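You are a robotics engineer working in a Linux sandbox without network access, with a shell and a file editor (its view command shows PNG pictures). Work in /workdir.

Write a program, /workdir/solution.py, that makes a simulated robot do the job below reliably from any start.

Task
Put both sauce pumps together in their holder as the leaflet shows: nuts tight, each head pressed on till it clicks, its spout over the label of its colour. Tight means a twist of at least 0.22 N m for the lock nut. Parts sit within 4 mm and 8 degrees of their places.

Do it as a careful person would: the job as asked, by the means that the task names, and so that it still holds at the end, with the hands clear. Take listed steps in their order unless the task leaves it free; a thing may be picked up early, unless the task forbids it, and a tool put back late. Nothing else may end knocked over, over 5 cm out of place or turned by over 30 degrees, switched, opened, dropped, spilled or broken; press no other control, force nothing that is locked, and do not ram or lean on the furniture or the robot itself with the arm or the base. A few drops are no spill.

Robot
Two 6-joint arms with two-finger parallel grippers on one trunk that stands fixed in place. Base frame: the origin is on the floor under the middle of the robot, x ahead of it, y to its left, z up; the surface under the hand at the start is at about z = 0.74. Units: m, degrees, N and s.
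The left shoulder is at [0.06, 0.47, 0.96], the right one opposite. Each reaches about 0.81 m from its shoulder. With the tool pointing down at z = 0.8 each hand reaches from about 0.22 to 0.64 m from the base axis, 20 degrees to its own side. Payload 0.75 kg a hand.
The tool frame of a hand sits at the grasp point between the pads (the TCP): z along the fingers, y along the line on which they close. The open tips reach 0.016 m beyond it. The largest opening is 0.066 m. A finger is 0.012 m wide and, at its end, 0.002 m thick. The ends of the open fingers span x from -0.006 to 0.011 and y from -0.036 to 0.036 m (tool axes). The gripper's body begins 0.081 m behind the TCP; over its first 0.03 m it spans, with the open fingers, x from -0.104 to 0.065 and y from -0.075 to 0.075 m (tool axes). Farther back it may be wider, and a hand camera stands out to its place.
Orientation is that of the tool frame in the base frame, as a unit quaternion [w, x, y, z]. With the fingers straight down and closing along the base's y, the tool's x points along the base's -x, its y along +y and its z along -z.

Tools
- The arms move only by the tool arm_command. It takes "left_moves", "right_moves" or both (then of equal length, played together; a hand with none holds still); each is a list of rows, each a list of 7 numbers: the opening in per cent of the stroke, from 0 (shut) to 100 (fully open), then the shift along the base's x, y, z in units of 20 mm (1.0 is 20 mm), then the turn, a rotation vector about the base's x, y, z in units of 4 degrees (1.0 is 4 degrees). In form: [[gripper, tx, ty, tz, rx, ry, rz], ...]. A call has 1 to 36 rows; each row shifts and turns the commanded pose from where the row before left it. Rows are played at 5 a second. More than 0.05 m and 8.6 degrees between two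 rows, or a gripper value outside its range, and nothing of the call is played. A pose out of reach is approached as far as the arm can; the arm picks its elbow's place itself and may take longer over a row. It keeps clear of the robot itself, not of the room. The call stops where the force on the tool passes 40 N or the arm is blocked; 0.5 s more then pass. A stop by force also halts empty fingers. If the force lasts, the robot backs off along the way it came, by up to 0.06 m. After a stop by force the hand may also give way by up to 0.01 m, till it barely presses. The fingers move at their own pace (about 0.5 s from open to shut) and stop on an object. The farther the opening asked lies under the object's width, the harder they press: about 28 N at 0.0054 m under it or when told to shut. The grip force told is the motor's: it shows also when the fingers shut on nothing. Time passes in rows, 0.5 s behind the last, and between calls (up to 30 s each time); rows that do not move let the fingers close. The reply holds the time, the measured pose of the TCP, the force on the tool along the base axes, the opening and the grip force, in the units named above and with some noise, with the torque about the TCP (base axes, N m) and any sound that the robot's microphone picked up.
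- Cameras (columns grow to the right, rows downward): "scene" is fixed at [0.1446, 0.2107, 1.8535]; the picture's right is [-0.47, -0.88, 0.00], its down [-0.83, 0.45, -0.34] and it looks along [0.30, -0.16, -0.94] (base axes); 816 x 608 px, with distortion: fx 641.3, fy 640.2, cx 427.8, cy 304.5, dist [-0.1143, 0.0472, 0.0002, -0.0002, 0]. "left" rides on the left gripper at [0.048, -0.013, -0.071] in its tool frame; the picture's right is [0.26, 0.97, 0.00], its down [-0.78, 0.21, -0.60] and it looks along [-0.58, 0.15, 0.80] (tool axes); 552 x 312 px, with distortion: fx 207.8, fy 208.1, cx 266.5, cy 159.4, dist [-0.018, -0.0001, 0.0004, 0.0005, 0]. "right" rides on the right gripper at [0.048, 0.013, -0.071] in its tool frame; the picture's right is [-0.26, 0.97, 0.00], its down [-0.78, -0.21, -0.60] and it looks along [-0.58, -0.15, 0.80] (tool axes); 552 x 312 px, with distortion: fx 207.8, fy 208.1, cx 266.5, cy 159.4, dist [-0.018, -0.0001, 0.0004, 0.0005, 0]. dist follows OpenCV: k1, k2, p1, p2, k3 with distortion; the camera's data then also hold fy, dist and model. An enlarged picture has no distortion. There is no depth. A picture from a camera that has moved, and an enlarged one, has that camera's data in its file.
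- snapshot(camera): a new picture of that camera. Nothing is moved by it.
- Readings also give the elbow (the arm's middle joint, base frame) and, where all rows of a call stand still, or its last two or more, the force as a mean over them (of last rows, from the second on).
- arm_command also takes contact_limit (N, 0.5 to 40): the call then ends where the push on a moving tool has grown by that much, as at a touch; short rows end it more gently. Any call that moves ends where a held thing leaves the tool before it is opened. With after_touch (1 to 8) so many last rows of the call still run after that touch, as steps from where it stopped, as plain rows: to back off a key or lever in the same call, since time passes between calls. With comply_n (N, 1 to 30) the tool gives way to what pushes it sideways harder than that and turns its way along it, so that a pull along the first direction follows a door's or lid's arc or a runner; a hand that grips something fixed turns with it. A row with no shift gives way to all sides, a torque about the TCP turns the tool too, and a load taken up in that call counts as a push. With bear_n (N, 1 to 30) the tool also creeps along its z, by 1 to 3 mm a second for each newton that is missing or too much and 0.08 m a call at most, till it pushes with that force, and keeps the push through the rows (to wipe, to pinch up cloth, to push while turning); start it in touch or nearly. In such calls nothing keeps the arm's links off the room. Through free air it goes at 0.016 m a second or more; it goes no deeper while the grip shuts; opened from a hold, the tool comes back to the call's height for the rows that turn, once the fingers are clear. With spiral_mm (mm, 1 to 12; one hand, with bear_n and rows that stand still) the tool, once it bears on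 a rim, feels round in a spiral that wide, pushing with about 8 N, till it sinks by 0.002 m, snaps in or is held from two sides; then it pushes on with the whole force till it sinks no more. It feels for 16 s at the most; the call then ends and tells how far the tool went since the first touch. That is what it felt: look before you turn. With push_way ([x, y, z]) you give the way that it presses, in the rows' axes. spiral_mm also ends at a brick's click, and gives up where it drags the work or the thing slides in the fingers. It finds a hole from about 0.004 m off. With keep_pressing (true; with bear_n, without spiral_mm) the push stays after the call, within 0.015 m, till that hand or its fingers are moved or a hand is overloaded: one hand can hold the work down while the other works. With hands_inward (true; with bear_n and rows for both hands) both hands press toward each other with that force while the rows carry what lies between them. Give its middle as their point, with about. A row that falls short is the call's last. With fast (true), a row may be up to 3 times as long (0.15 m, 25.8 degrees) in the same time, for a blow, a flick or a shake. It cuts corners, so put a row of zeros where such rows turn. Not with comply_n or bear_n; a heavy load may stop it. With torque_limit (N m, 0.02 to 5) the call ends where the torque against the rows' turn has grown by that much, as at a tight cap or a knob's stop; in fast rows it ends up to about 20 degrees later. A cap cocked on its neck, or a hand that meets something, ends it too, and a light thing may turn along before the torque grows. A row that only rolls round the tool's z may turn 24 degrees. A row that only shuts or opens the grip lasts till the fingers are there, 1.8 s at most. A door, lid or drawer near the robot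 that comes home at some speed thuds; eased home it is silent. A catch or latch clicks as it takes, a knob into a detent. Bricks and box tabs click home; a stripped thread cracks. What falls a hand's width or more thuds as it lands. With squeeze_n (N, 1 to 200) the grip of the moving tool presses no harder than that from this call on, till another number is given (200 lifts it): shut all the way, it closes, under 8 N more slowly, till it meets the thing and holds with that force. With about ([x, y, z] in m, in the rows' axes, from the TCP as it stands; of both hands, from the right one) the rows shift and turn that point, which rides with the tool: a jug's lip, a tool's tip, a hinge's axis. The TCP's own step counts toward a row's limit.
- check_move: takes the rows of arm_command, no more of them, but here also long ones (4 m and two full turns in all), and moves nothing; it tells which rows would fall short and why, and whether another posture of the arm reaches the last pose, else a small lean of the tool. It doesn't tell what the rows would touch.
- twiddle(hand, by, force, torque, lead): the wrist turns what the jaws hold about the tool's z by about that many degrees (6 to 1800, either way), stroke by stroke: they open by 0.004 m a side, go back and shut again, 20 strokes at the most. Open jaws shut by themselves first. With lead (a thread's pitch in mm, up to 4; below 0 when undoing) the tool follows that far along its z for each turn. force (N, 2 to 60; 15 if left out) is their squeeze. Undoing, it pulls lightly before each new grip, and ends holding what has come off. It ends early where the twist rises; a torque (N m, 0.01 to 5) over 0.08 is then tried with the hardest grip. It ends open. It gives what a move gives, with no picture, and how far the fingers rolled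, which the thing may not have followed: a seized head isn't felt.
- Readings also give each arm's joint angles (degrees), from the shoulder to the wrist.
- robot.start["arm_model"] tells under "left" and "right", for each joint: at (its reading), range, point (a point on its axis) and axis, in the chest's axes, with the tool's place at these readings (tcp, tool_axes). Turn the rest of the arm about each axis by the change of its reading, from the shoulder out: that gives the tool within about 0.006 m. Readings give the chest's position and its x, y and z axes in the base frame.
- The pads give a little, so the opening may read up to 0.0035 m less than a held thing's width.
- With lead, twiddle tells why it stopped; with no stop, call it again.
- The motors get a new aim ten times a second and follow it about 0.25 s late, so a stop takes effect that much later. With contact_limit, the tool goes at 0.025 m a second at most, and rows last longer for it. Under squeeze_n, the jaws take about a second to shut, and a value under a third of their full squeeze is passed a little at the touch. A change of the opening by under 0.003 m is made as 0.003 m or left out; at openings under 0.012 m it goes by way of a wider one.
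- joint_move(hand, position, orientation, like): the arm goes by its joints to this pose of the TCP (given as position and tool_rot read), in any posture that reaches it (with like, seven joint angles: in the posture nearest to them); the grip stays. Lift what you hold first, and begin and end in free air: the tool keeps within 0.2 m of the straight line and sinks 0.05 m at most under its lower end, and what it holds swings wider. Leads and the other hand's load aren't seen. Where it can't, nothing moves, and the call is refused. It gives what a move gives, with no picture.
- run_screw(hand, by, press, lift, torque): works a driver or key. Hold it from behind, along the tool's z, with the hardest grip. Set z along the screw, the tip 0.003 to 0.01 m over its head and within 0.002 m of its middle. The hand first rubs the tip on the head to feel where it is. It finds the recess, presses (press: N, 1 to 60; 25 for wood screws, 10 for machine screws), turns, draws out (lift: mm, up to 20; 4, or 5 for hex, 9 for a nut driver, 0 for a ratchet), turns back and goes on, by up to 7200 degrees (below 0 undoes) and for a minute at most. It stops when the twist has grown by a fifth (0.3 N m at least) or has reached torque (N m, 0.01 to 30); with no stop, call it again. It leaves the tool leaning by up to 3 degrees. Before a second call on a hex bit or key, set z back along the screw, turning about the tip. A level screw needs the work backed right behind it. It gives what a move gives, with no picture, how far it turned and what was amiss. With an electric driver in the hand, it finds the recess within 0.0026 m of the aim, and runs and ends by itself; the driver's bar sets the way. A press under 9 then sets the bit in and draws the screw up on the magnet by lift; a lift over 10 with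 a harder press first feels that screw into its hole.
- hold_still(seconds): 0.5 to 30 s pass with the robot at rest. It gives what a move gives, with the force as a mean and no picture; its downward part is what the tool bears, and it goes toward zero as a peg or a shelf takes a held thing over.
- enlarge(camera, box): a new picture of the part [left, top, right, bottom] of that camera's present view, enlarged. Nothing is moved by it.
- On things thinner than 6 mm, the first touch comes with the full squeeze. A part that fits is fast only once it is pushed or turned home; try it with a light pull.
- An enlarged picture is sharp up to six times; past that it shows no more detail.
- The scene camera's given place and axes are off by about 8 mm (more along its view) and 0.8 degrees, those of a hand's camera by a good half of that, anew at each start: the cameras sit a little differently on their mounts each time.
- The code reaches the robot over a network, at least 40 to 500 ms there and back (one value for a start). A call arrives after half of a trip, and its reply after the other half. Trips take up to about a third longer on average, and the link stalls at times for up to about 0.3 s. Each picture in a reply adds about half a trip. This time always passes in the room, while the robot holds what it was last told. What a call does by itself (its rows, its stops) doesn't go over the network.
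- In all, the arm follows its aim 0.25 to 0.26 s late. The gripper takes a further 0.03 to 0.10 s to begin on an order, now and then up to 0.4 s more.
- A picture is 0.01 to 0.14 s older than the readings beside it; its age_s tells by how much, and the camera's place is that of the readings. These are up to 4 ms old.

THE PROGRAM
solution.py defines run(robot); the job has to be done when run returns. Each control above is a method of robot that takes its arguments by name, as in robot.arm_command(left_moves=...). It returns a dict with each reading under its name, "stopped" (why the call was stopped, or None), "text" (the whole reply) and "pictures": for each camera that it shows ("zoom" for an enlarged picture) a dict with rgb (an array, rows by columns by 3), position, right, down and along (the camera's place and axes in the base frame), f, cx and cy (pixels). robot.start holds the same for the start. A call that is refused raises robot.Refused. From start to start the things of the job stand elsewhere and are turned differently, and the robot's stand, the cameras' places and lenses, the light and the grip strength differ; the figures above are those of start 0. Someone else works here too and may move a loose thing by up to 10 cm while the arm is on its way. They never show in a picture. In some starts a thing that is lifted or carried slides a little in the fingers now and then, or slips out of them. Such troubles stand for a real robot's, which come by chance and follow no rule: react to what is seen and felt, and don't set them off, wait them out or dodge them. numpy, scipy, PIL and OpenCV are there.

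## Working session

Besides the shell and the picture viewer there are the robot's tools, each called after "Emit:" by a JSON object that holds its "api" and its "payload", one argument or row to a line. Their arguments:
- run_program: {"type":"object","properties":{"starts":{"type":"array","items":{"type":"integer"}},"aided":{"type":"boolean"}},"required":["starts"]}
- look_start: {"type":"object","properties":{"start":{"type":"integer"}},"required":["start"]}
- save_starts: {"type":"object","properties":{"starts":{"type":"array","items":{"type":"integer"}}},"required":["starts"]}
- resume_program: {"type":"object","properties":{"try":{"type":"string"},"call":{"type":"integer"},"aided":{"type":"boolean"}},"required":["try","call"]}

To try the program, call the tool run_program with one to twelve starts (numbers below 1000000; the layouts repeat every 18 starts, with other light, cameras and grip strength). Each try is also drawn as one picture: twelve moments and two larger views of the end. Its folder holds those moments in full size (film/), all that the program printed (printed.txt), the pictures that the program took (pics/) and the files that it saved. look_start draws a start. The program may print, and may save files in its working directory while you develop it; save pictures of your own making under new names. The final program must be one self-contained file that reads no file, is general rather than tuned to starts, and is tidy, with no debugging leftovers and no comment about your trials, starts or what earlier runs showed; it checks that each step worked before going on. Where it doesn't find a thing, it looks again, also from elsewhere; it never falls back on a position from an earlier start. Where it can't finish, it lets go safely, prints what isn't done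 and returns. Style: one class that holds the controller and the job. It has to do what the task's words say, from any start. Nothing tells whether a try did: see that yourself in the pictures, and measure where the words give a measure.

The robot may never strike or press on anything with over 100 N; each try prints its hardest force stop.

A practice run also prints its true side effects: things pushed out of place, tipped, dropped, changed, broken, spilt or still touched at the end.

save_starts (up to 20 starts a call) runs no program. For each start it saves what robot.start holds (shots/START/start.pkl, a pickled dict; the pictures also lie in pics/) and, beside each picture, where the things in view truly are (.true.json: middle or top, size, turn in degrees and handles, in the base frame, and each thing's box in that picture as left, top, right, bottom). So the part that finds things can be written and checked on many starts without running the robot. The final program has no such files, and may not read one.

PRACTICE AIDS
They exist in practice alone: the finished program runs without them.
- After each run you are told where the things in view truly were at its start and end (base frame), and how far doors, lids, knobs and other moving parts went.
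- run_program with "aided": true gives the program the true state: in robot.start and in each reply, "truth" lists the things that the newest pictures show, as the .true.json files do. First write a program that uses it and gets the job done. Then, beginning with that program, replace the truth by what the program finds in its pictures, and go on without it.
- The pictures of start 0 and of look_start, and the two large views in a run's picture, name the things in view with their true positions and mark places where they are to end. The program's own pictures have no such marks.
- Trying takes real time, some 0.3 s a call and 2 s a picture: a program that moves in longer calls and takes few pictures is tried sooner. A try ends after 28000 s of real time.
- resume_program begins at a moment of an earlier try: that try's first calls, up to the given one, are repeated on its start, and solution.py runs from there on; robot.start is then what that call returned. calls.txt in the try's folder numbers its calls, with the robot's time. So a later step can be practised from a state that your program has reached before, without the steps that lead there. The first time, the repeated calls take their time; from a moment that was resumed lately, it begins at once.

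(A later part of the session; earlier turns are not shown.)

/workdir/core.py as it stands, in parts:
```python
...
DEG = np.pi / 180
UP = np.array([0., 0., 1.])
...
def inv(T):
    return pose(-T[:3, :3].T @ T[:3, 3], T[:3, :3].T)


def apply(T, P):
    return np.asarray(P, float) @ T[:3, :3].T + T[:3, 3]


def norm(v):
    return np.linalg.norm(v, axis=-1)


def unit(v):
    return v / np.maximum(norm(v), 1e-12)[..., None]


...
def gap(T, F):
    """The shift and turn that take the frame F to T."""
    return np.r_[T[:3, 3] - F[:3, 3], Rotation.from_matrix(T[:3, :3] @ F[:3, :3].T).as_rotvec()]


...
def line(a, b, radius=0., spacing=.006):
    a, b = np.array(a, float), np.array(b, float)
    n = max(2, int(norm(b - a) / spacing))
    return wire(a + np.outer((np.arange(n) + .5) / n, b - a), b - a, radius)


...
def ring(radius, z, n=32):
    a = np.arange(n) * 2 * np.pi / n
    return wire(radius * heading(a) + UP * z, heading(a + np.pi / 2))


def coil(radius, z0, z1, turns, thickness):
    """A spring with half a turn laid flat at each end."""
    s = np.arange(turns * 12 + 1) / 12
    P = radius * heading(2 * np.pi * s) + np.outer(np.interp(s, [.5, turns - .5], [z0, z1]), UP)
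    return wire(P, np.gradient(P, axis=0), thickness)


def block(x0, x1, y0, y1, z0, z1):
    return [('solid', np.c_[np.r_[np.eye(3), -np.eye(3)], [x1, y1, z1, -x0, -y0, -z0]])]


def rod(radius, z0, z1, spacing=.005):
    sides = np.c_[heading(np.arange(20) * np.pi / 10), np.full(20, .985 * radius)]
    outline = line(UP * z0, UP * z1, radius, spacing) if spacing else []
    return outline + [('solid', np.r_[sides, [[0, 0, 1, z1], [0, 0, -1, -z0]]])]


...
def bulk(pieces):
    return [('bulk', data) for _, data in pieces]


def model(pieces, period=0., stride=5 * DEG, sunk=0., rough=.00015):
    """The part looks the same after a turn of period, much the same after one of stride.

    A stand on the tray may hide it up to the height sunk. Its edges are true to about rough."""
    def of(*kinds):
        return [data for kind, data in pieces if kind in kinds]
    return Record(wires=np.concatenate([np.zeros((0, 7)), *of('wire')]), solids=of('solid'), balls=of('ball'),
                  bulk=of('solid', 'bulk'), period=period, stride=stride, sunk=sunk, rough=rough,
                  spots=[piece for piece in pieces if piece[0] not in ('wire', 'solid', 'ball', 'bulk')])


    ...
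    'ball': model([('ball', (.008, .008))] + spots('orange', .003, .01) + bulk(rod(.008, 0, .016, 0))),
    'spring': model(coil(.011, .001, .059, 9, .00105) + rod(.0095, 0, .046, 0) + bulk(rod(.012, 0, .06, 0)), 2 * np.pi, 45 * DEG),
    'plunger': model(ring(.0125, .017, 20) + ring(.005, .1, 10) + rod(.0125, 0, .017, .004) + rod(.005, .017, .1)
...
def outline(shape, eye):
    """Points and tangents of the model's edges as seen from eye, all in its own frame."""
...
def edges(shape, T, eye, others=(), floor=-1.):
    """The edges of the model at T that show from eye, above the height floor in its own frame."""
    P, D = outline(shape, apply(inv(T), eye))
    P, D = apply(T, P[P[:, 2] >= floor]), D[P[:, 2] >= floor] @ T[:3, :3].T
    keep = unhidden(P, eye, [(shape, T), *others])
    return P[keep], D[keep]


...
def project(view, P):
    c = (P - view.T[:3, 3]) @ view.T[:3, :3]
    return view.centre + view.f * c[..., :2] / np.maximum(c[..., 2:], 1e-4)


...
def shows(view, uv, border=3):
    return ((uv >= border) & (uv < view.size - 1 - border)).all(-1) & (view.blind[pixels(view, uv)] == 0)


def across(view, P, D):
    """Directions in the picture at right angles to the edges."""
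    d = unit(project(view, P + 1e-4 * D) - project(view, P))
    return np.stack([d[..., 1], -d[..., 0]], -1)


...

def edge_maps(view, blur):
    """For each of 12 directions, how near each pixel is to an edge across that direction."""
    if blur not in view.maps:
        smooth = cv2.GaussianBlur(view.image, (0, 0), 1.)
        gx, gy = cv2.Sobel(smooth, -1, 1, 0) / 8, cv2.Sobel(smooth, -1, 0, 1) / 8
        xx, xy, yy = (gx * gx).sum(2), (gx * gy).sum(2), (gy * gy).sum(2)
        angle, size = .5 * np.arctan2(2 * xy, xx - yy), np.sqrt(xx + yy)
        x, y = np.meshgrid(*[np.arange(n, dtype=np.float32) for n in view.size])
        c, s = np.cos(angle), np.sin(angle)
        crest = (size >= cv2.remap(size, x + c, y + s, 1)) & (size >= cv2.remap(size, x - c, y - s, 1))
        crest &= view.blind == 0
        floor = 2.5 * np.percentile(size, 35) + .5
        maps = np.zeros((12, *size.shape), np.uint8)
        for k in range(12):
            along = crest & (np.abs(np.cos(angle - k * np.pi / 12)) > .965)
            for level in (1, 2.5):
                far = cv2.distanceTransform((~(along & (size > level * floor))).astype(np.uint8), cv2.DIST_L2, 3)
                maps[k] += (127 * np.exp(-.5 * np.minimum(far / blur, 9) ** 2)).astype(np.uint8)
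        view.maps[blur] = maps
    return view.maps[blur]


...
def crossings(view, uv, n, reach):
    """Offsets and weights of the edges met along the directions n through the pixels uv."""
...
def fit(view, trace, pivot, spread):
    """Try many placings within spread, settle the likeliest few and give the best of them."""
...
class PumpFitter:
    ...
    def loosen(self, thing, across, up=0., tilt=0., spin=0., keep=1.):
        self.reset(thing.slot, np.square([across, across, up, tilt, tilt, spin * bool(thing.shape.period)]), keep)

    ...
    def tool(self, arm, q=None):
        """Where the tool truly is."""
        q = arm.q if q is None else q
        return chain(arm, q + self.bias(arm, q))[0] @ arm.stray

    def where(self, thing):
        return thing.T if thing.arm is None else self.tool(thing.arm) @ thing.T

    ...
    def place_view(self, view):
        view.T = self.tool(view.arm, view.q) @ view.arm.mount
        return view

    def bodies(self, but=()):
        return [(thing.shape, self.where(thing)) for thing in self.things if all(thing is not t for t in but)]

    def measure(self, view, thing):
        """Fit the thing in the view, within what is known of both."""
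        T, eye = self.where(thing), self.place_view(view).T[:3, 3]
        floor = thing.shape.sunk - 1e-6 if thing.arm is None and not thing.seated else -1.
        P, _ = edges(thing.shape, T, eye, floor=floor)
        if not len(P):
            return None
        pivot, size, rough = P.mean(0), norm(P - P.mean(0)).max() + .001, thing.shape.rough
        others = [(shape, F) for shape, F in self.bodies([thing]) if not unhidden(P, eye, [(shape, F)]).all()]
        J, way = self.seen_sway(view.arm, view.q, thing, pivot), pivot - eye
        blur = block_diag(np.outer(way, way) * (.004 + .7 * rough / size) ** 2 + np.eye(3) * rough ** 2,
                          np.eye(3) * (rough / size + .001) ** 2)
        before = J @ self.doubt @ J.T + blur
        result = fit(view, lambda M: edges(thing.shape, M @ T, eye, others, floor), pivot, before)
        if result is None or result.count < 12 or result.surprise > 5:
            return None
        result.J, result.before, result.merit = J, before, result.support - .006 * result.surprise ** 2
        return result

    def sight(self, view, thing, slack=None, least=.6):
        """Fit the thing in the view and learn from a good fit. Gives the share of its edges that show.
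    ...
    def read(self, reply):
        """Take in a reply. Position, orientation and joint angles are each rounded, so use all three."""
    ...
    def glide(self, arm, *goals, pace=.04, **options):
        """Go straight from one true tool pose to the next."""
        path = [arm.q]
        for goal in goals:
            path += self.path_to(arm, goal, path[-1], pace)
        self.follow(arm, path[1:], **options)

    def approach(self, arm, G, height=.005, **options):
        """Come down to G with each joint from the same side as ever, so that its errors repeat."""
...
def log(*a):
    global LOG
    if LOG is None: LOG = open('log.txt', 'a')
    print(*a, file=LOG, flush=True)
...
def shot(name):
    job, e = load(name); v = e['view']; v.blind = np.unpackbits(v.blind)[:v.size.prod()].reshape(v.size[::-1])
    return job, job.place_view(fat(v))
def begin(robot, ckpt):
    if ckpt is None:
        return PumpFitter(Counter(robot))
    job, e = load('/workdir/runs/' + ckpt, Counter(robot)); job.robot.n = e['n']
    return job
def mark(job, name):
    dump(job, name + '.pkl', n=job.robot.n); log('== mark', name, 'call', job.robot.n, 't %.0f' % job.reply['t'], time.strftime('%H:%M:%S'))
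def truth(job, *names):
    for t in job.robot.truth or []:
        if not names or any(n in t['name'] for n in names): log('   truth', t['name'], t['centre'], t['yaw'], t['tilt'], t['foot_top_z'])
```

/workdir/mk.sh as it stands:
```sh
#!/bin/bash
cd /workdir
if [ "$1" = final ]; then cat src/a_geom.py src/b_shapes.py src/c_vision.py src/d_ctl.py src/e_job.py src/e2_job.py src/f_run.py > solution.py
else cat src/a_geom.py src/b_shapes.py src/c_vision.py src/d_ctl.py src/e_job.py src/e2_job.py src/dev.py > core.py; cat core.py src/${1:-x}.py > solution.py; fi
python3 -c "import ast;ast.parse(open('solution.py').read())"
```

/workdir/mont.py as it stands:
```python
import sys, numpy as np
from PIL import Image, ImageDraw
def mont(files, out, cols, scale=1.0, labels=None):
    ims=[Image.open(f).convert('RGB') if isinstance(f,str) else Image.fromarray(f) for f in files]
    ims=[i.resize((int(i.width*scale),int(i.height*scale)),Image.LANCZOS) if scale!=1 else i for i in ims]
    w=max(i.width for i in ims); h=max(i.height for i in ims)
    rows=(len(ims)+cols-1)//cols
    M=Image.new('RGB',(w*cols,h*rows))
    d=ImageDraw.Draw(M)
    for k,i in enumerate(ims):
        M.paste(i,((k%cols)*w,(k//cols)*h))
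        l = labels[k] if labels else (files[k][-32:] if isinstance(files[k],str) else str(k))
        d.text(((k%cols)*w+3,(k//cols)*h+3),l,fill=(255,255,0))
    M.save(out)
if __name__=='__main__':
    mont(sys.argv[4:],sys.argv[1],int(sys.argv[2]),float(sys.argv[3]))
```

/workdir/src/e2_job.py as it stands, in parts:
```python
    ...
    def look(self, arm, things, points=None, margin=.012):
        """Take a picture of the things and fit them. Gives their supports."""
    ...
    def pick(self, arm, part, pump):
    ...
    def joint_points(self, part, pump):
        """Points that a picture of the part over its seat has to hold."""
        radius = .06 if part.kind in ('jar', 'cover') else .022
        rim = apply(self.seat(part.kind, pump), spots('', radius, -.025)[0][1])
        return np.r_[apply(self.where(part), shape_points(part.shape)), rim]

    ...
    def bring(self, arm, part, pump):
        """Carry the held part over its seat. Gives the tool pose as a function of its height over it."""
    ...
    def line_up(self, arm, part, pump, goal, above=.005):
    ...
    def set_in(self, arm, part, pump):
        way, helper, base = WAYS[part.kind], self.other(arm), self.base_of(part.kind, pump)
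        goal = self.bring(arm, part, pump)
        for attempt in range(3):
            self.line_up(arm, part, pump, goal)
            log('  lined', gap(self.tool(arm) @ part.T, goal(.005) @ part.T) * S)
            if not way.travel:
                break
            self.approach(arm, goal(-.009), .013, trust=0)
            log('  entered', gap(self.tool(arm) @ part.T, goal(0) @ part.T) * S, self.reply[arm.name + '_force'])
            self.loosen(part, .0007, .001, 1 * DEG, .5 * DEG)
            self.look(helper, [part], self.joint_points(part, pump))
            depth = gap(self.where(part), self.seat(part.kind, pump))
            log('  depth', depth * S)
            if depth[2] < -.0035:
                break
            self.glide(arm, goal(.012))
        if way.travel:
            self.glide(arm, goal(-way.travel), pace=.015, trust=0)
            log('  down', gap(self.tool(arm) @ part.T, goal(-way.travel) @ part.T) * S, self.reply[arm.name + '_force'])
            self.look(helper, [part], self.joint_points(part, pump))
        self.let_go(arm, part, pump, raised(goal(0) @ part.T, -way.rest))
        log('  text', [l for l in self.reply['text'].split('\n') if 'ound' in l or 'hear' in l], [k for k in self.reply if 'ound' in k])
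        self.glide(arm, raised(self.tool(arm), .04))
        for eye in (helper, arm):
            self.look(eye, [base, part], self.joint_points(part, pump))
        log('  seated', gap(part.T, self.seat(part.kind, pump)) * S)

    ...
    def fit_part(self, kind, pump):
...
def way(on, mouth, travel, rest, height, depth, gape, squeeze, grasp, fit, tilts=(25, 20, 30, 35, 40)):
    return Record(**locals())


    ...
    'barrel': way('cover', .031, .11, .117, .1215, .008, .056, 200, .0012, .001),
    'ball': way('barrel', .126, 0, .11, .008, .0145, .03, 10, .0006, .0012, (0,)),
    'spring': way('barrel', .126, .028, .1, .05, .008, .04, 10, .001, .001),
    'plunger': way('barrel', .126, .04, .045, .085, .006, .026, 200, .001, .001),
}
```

View /workdir/v/a.png

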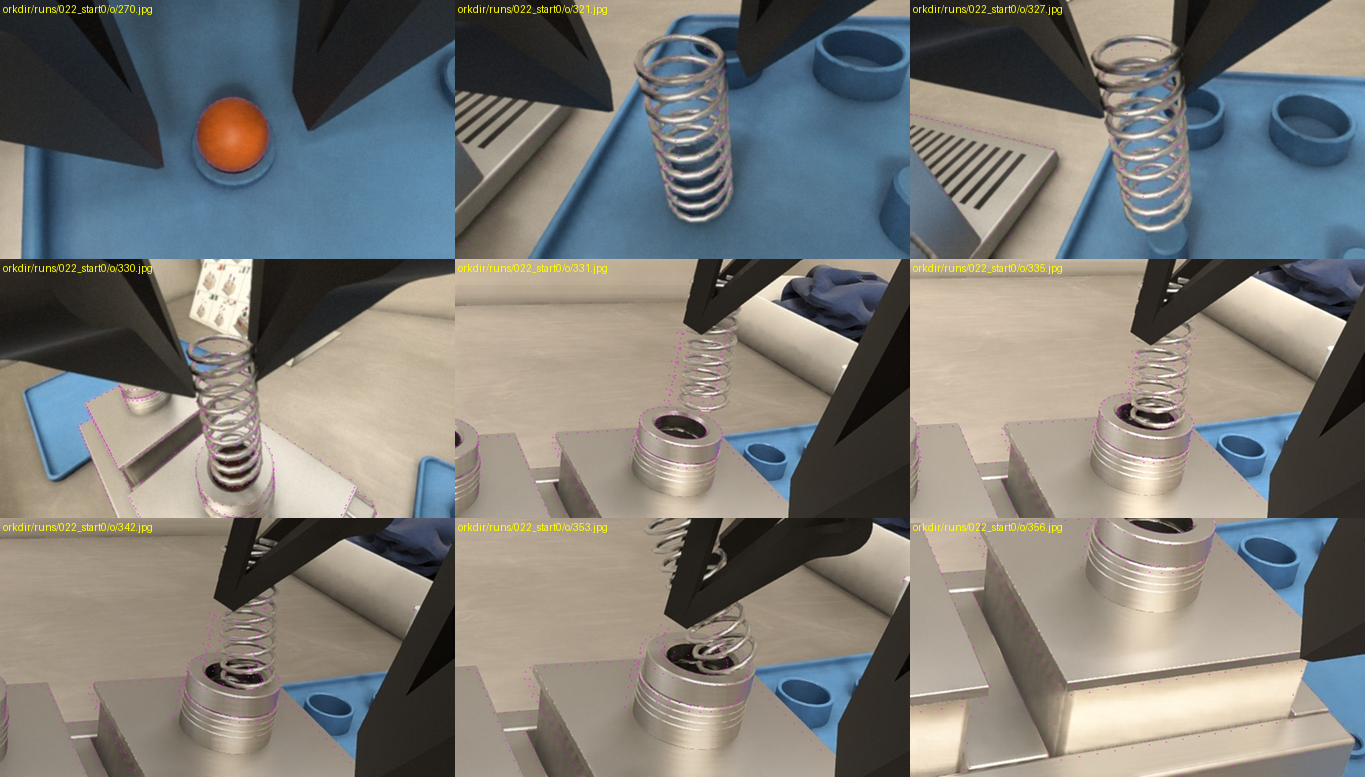

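```bash
cd /workdir && cat > t4.py <<'E'
from core import *
from mont import mont
def zoomed(job,v,t,size=620,pad=14,T=None):
    T=job.where(t) if T is None else T
    P,D=edges(t.shape,T,v.T[:3,3],job.bodies([t])); uv=project(v,P); ok=shows(v,uv); P,D,uv=P[ok],D[ok],uv[ok]; n=across(v,P,D)
    off,w=crossings(v,uv,n,3); near=(w*np.exp(-.5*(off/.84)**2)).max(1)
    lo=np.clip(uv.min(0)-pad,0,v.size-1).astype(int); hi=np.clip(uv.max(0)+pad,0,v.size).astype(int)
    sc=size/(hi-lo).max(); im=cv2.resize(v.rgb[lo[1]:hi[1],lo[0]:hi[0]],None,fx=sc,fy=sc,interpolation=cv2.INTER_CUBIC)
    for p,g in zip((uv-lo+.5)*sc-.5,near): cv2.circle(im,tuple(np.round(p*16).astype(int)),26,(0,255,0) if g>.3 else (255,0,0),-1,cv2.LINE_AA,4)
    return im[::-1,::-1].copy()
if __name__=='__main__':
    ims=[]
    for n in sys.argv[3:]:
        import glob
        job,v=shot(glob.glob('runs/%s*/o/%03d.pkl'%(sys.argv[1],int(n)))[0])
        t=min((t for t in job.things if t.kind==sys.argv[2]),key=lambda t:norm(project(v,job.where(t)[:3,3])-v.centre))
        ims.append(zoomed(job,v,t))
    mont(ims,'v/a.png',min(len(ims),4),labels=sys.argv[3:])
E
python3 t4.py 022 spring 296 321 327 306
```

```text
(no output)
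```

View /workdir/v/a.png

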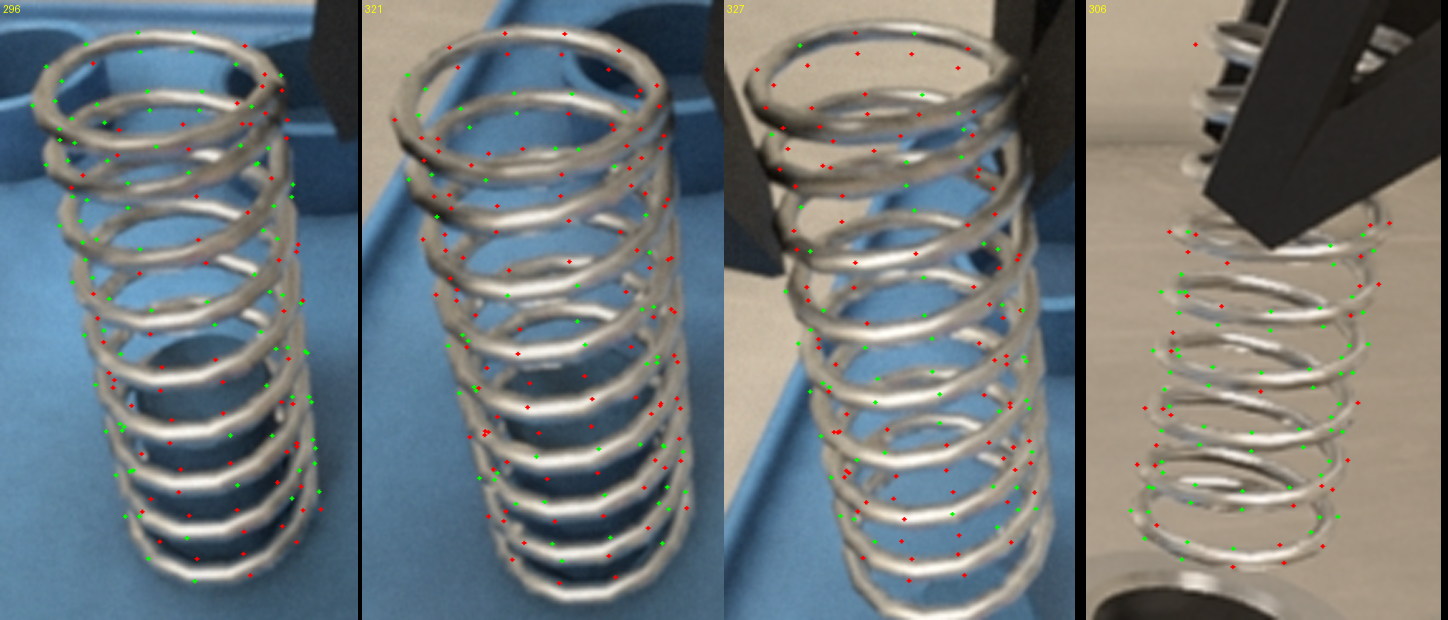

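```bash
cd /workdir && cat > t5.py <<'E'
from core import *
from mont import mont
import glob
def disc(d): 
    d=int(d)|1; return cv2.getStructuringElement(cv2.MORPH_ELLIPSE,(d,d))
def filled(view,mm):
    E=np.abs(view.image-cv2.medianBlur(view.rgb,int(6*mm)|1)).max(2); E=cv2.GaussianBlur(E,(0,0),.7)
    thr=4*np.median(E)+3
    m=(E>thr).astype(np.uint8)
    c=cv2.morphologyEx(m,cv2.MORPH_CLOSE,disc(9*mm)); o=cv2.morphologyEx(c,cv2.MORPH_OPEN,disc(7*mm))
    return E,m,o
ims=[]
for n in (296,321,327,330,306,331,335,342):
    job,v=shot(glob.glob('runs/022*/o/%03d.pkl'%n)[0])
    t=min((t for t in job.things if t.kind=='spring'),key=lambda t:norm(project(v,job.where(t)[:3,3])-v.centre))
    mm=v.f/norm(apply(job.where(t),UP*.03)-v.T[:3,3])/1000
    E,m,o=filled(v,mm)
    im=v.rgb.copy(); im[m>0]=(im[m>0]*.5+[0,120,0]).astype(np.uint8)
    cv2.drawContours(im,cv2.findContours(o,cv2.RETR_LIST,cv2.CHAIN_APPROX_NONE)[0],-1,(255,0,0),1)
    ims.append(im[::-1,::-1][:,130:470].copy())
mont(ims,'v/a.png',4)
E
python3 t5.py
```

```text
(no output)
```

View /workdir/v/a.png

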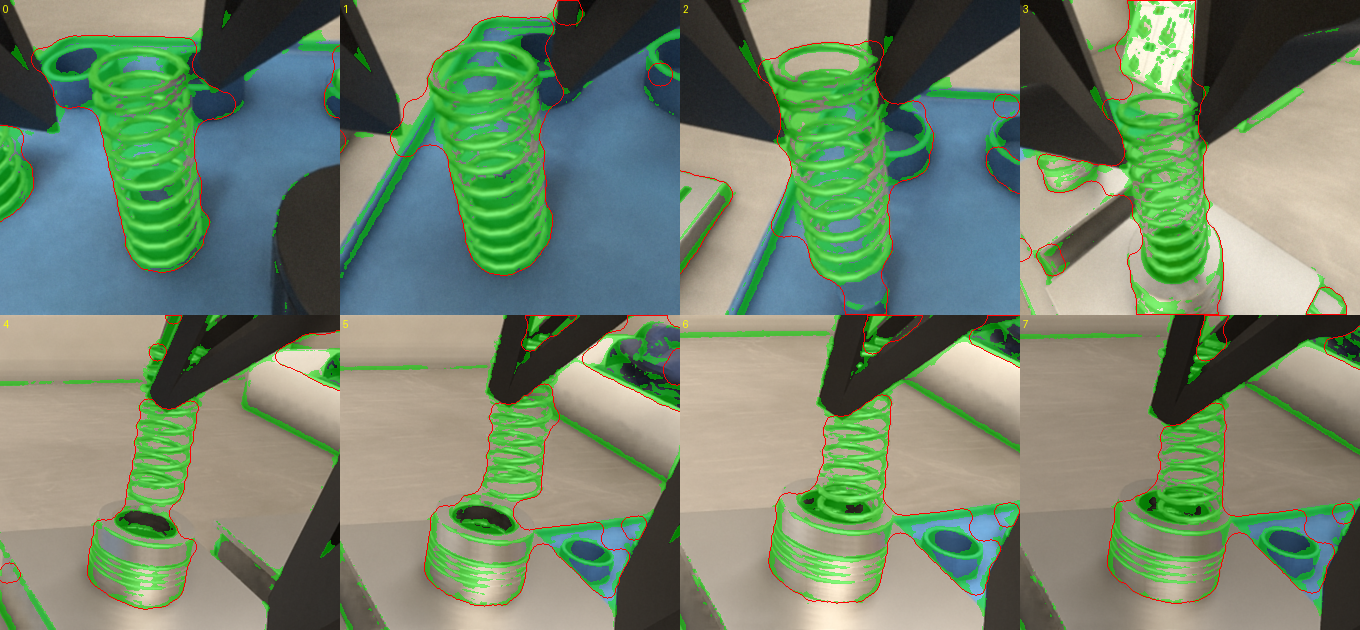

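```bash
cd /workdir
python3 - <<'E'
s=open('src/b_shapes.py').read()
s=s.replace(s[s.index('def coil('):s.index('def block(')],'')
s=s.replace("""model(coil(.011, .001, .059, 9, .00105) + rod(.0095, 0, .046, 0) + bulk(rod(.012, 0, .06, 0)), 2 * np.pi, 45 * DEG)""","""model(ring(.012, .0595, 24) + ring(.012, .0005, 24) + rod(.012, .001, .059, .003), rough=.0004, wiry=True)""")
s=s.replace("rough=.00015):","rough=.00015, wiry=False):").replace("sunk=sunk, rough=rough,","sunk=sunk, rough=rough, wiry=wiry,")
s=s.replace("""Its edges are true to about rough.""","""Its edges are true to about rough.
    Of a wiry part only the outline counts.""")
s=s.replace("""    P, D = outline(shape, apply(inv(T), eye))
    P, D = apply(T, P[P[:, 2] >= floor]), D[P[:, 2] >= floor] @ T[:3, :3].T
""","""    own_eye = apply(inv(T), eye)
    P, D = outline(shape, own_eye)
    keep = P[:, 2] >= floor
    if shape.wiry:
        keep &= (P[:, 2] < P[:, 2].max()) | (((own_eye - P) * P)[:, :2].sum(1) < 0)
    P, D = apply(T, P[keep]), D[keep] @ T[:3, :3].T
""")
open('src/b_shapes.py','w').write(s)
s=open('src/c_vision.py').read()
s=s.replace('''def edge_maps(''','''def filled(view, distance):
    """The view with every mesh of thin wires at that distance made a plain patch, and the rest blank."""
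    def disc(size):
        return cv2.getStructuringElement(cv2.MORPH_ELLIPSE, (int(size * view.f / distance) | 1,) * 2)
    wires = abs(view.image - cv2.medianBlur(view.rgb, max(5, len(disc(.006))))).max(2)
    wires = cv2.GaussianBlur(wires, (0, 0), .7)
    patch = np.clip(wires / (4 * np.median(wires) + 3) - .5, 0, 1)
    patch = cv2.morphologyEx(cv2.morphologyEx(patch, cv2.MORPH_CLOSE, disc(.01)), cv2.MORPH_OPEN, disc(.007))
    return Record(**{**vars(view), 'image': cv2.merge([100 * cv2.GaussianBlur(patch, (0, 0), 1)] * 3), 'maps': {}})


def edge_maps(''')
open('src/c_vision.py','w').write(s)
s=open('src/d_ctl.py').read()
s=s.replace('''        result = fit(view, lambda M''','''        view = filled(view, norm(way)) if thing.shape.wiry else view
        result = fit(view, lambda M''')
open('src/d_ctl.py','w').write(s)
E
./mk.sh; cat > t5.py <<'E'
from core import *
from t4 import zoomed, mont
import glob
ims=[]
for n in (296,321,327,330,306,331,335,342):
    job,v=shot(glob.glob('runs/022*/o/%03d.pkl'%n)[0])
    t=min((t for t in job.things if t.kind=='spring'),key=lambda t:norm(project(v,job.where(t)[:3,3])-v.centre))
    T=job.where(t); job.loosen(t,.002,.001 if t.arm else 0,2*DEG if t.arm else 0); t0=time.time()
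    print(n,job.sight(v,t),gap(job.where(t),T)*S,job.last_fit.surprise,time.time()-t0)
    ims.append(zoomed(job,job.place_view(v),t,330))
mont(ims,'v/a.png',8)
E
python3 t5.py
```

```text
296 0.5143367874445959 [0. 0. 0. 0. 0. 0.] 0.8609848226003664 0.12480401992797852
321 0.5320357695305049 [0. 0. 0. 0. 0. 0.] 1.3581164651316315 0.11926746368408203
327 0.4514033480103399 [0. 0. 0. 0. 0. 0.] 2.997475636015319 0.11902093887329102
330 0.3464364881320783 [0. 0. 0. 0. 0. 0.] 4.196183516163307 0.11284637451171875
306 0.6770602851251384 [ 1.81 -1.32 -1.19  0.68 -0.2  -0.43] 3.6469506446825353 0.11279916763305664Traceback (most recent call last):
  File "/workdir/t5.py", line 9, in <module>
    print(n,job.sight(v,t),gap(job.where(t),T)*S,job.last_fit.surprise,time.time()-t0)
                                                 ^^^^^^^^^^^^^^^^^^^^^
AttributeError: 'NoneType' object has no attribute 'surprise'
```

View /workdir/v/a.png

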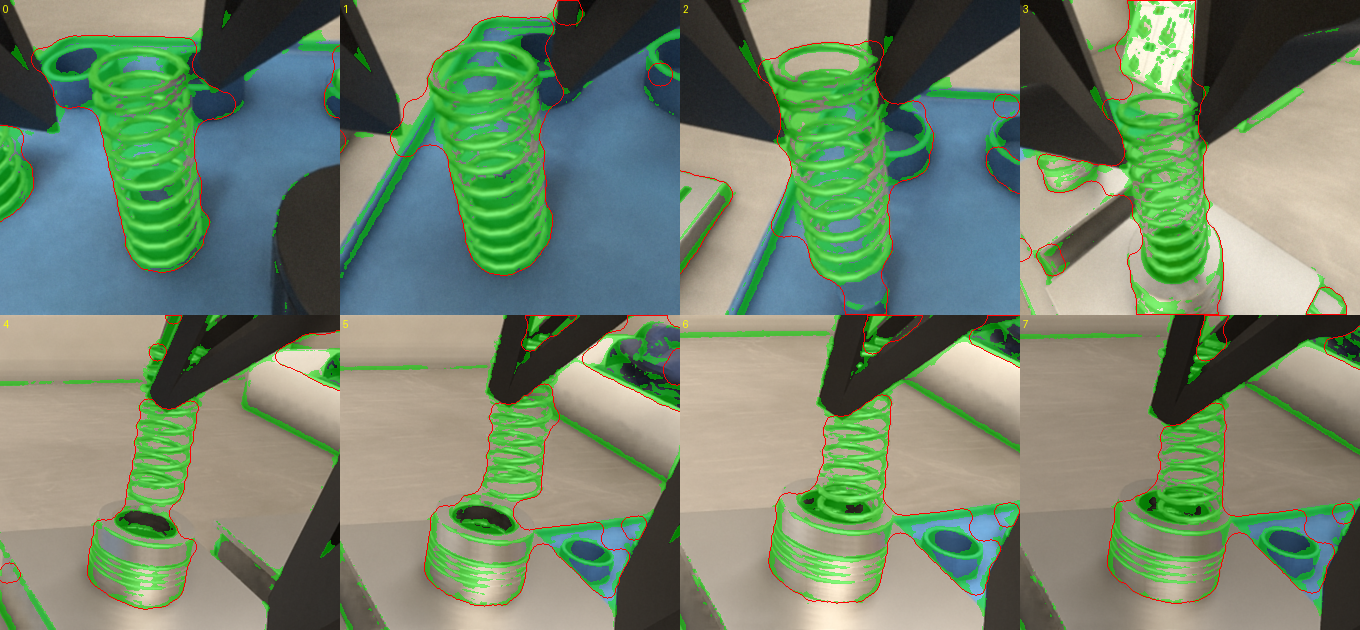

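```bash
cd /workdir && python3 - <<'E'
s=open('src/c_vision.py').read()
s=s.replace(s[s.index('def filled('):s.index('def edge_maps(')],'''def filled(view, T):
    """A coarser view in which the wires of a spring near T run together into a plain patch."""
    foot, top = project(view, apply(T, [UP * .01, UP * .05]))
    width = view.f * .024 / norm(apply(T, UP * .03) - view.T[:3, 3])

    def stroke(share):
        half = int(share * norm(top - foot) / 2) + 1
        end = np.round(half * unit(top - foot)).astype(int)
        return cv2.line(np.zeros((2 * half + 1,) * 2, np.uint8), (half - end).tolist(), (half + end).tolist(), 1)
    wires = abs(view.image - cv2.medianBlur(view.rgb, max(5, int(width / 4) | 1))).max(2)
    wires = cv2.GaussianBlur(wires, (0, 0), .7)
    patch = np.clip(wires / (4 * np.median(wires) + 3) - .5, 0, 1)
    patch = cv2.morphologyEx(cv2.morphologyEx(patch, cv2.MORPH_CLOSE, stroke(.22)), cv2.MORPH_OPEN, stroke(.5))
    k = 1 + int(width / 45)
    size = view.size // k
    patch = cv2.resize(100 * patch[:size[1] * k, :size[0] * k], size.tolist(), interpolation=cv2.INTER_AREA)
    return Record(image=cv2.merge([patch] * 3), size=size, f=view.f / k, centre=(view.centre + .5) / k - .5, T=view.T,
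                  blind=view.blind[k // 2::k, k // 2::k][:size[1], :size[0]], maps={})


''')
open('src/c_vision.py','w').write(s)
s=open('src/d_ctl.py').read()
s=s.replace("filled(view, norm(way))","filled(view, T)")
open('src/d_ctl.py','w').write(s)
E
./mk.sh; cat > t5.py <<'E'
from core import *
from t4 import zoomed, mont
import glob
ims=[];ims2=[]
for n in (296,321,327,330,306,331,335,342):
    job,v=shot(glob.glob('runs/022*/o/%03d.pkl'%n)[0])
    t=min((t for t in job.things if t.kind=='spring'),key=lambda t:norm(project(v,job.where(t)[:3,3])-v.centre))
    T=job.where(t); job.loosen(t,.004,.002 if t.arm else 0,3*DEG if t.arm else 0); t0=time.time()
    print(n,job.sight(v,t,least=.3),gap(job.where(t),T)*S,job.last_fit and job.last_fit.surprise,time.time()-t0)
    ims.append(zoomed(job,job.place_view(v),t,300))
    f=filled(v,T); f.rgb=(f.image*2).astype(np.uint8); ims2.append(zoomed(job,f,t,300,7))
mont(ims+ims2,'v/a.png',8)
E
python3 t5.py
```

```text
296 0.8055980476201784 [0.52 0.11 0.01 0.01 0.01 0.61] 2.934835668269644 0.0650472640991211
321 0.8244109160255041 [-2.38 -0.97  0.02 -0.01 -0.02  0.19] 1.4396408136464764 0.06263995170593262
327 0.8658185227931509 [-4.63 -2.17  1.91 -1.07  0.85 -0.  ] 1.6352641291882135 0.05101203918457031
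330 0.9194841104695419 [-5.68 -5.73  2.99 -0.13  0.29  0.02] 2.6597649782826136 0.05904364585876465
306 0.8293348932855875 [ 2.82 -2.15 -2.44  0.71  0.21 -0.22] 2.1575064239264443 0.06243729591369629
331 0.9034684734861458 [  5.25 -11.35  -2.26  -0.45   2.39   0.01] 4.544590869320046 0.05900692939758301
335 0.7617890419503802 [ 0.66 -4.97 -0.05 -4.68  4.75  0.17] 2.6975270425005 0.05594778060913086
342 0.7460050221874576 [-3.44 -8.55 -0.29 -7.11  6.08  0.11] 3.833146981771582 0.05250072479248047
```

View /workdir/v/a.png

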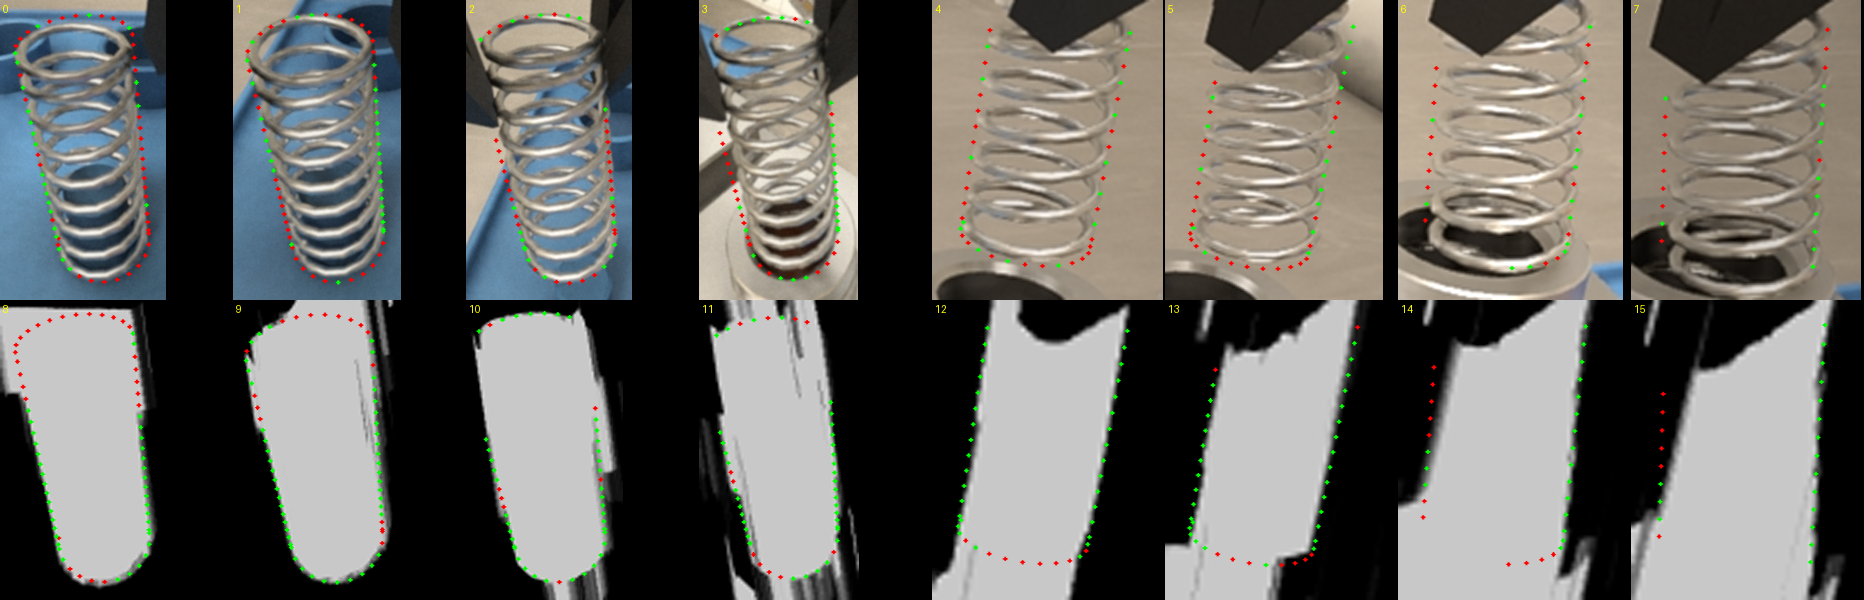

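```bash
cd /workdir && python3 - <<'E'
s=open('src/e2_job.py').read()
s=s.replace("""    'ball': way('barrel', .126, 0, .11, .008, .0145, .03, 10, .0006, .0012, (0,)),""","""    'ball': way('barrel', .126, 0, .11, .008, .0155, .03, 10, .0006, .0012, (0,)),""")
s=s.replace("""    'plunger': way('barrel', .126, .04, .045, .085, .006, .026, 200, .001, .001),
""","""    'plunger': way('barrel', .126, .036, .038, .085, .006, .026, 200, .001, .001),
    'nut': way('plunger', .079, .05, .055, .016, .01, .066, 200, .0012, .0006),
    'collar': way('plunger', .1, .03, .058, .008, .013, .04, 200, .0008, .0006),
""")
s=s.replace("""            self.line_up(arm, part, pump, goal)
            log('  lined', gap(self.tool(arm) @ part.T, goal(.005) @ part.T) * S)""","""            self.line_up(arm, part, pump, goal, .012 if part.kind == 'spring' else .005)
            log('  lined', gap(self.tool(arm) @ part.T, goal(.005) @ part.T) * S)""")
s=s.replace("""            self.glide(arm, goal(.012))
        if way.travel:""","""            self.glide(arm, goal(.012))
        else:
            raise RuntimeError('not in')
        if way.travel:""")
open('src/e2_job.py','w').write(s)
E
cat > src/x.py <<'E'
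def run(robot):
    job = begin(robot, '022_start0/spring0.pkl'); arm = job.right
    try:
        job.fit_part('spring', job.pumps[1]); truth(job, 'spring'); mark(job, 'spring1')
        for i, pump in enumerate(job.pumps):
            job.fit_part('plunger', pump); truth(job, 'plunger'); mark(job, 'plunger' + str(i))
        pump = job.pumps[0]
        part = job.parts['nut'][0]
        job.pick(arm, part, pump); mark(job, 'nutpicked')
        goal = job.bring(arm, part, pump)
        job.line_up(arm, part, pump, goal); mark(job, 'nutlined'); truth(job, 'nut', 'plunger')
        for h in (-.003, -.009):
            job.approach(arm, goal(h), .008, trust=0)
            log('  entered', gap(job.tool(arm) @ part.T, goal(0) @ part.T) * S, job.reply[arm.name + '_force'])
            for eye in (job.left, arm): job.look(eye, [part, pump.parts['plunger']], np.r_[job.joint_points(part, pump), [apply(pump.parts['barrel'].T, UP * .1)]])
            truth(job, 'nut', 'plunger')
        mark(job, 'nutentered')
    except Exception:
        log(traceback.format_exc())
E
./mk.sh
```

```text
(no output)
```

Emit:
{"api": "resume_program", "payload": {
  "try": "runs/022_start0",
  "call": 317,
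  "aided": true
}}

```text
start 0: the program ran to its end; ended at 1026 s after 110 calls; force stops 0; side effects: sp nut1 is still touched; picture: runs/023_start0/film.png
truly, at the start (base frame, m): sauce pump holder middle [0.422, 0.013, 0.787], turned 85.0 degrees; square sauce jar middle [0.562, 0.402, 0.8], turned 143.0 degrees; jar cover middle [0.388, 0.397, 0.76], turned -92.0 degrees; pump barrel middle [0.535, -0.191, 0.808], turned -90.0 degrees; pump plunger middle [0.535, -0.326, 0.795], turned -90.0 degrees; return spring middle [0.46, -0.191, 0.775], turned -90.0 degrees; valve ball middle [0.39, -0.191, 0.753], turned -90.0 degrees; portion collar middle [0.315, -0.191, 0.752], turned -90.0 degrees; square sauce jar middle [0.533, 0.255, 0.8], turned -92.0 degrees; jar cover middle [0.368, 0.261, 0.76], turned 179.0 degrees; pump barrel middle [0.535, -0.256, 0.808], turned -90.0 degrees; pump plunger middle [0.572, -0.416, 0.795], turned -75.0 degrees; return spring middle [0.46, -0.256, 0.775], turned -90.0 degrees; valve ball middle [0.39, -0.256, 0.753], turned -90.0 degrees; portion collar middle [0.315, -0.256, 0.752], turned -90.0 degrees; lock nut middle [0.45, -0.313, 0.757], turned -90.0 degrees
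truly, at the end (base frame, m): sauce pump holder middle [0.422, 0.013, 0.787], turned 85.0 degrees; square sauce jar middle [0.403, 0.074, 0.807], turned 85.0 degrees; jar cover middle [0.404, 0.074, 0.868], turned -95.0 degrees; pump barrel middle [0.389, -0.048, 0.831], turned -65.0 degrees; pump plunger middle [0.404, 0.074, 0.906], turned -42.0 degrees; portion collar middle [0.315, -0.191, 0.752], turned -90.0 degrees; square sauce jar middle [0.389, -0.046, 0.807], turned 175.0 degrees; jar cover middle [0.39, -0.047, 0.868], turned 175.0 degrees; pump barrel middle [0.405, 0.074, 0.831], turned -66.0 degrees; pump plunger middle [0.39, -0.048, 0.906], turned -23.0 degrees; return spring middle [0.405, 0.074, 0.826], turned -65.0 degrees; valve ball middle [0.405, 0.074, 0.779], turned -53.0 degrees; portion collar middle [0.315, -0.256, 0.752], turned -90.0 degrees; lock nut middle [0.45, -0.313, 0.757], turned -90.0 degrees; red pump head middle [0.338, -0.321, 0.758], turned -90.0 degrees; lock nut middle [0.404, 0.073, 0.939], turned -65.0 degrees
```

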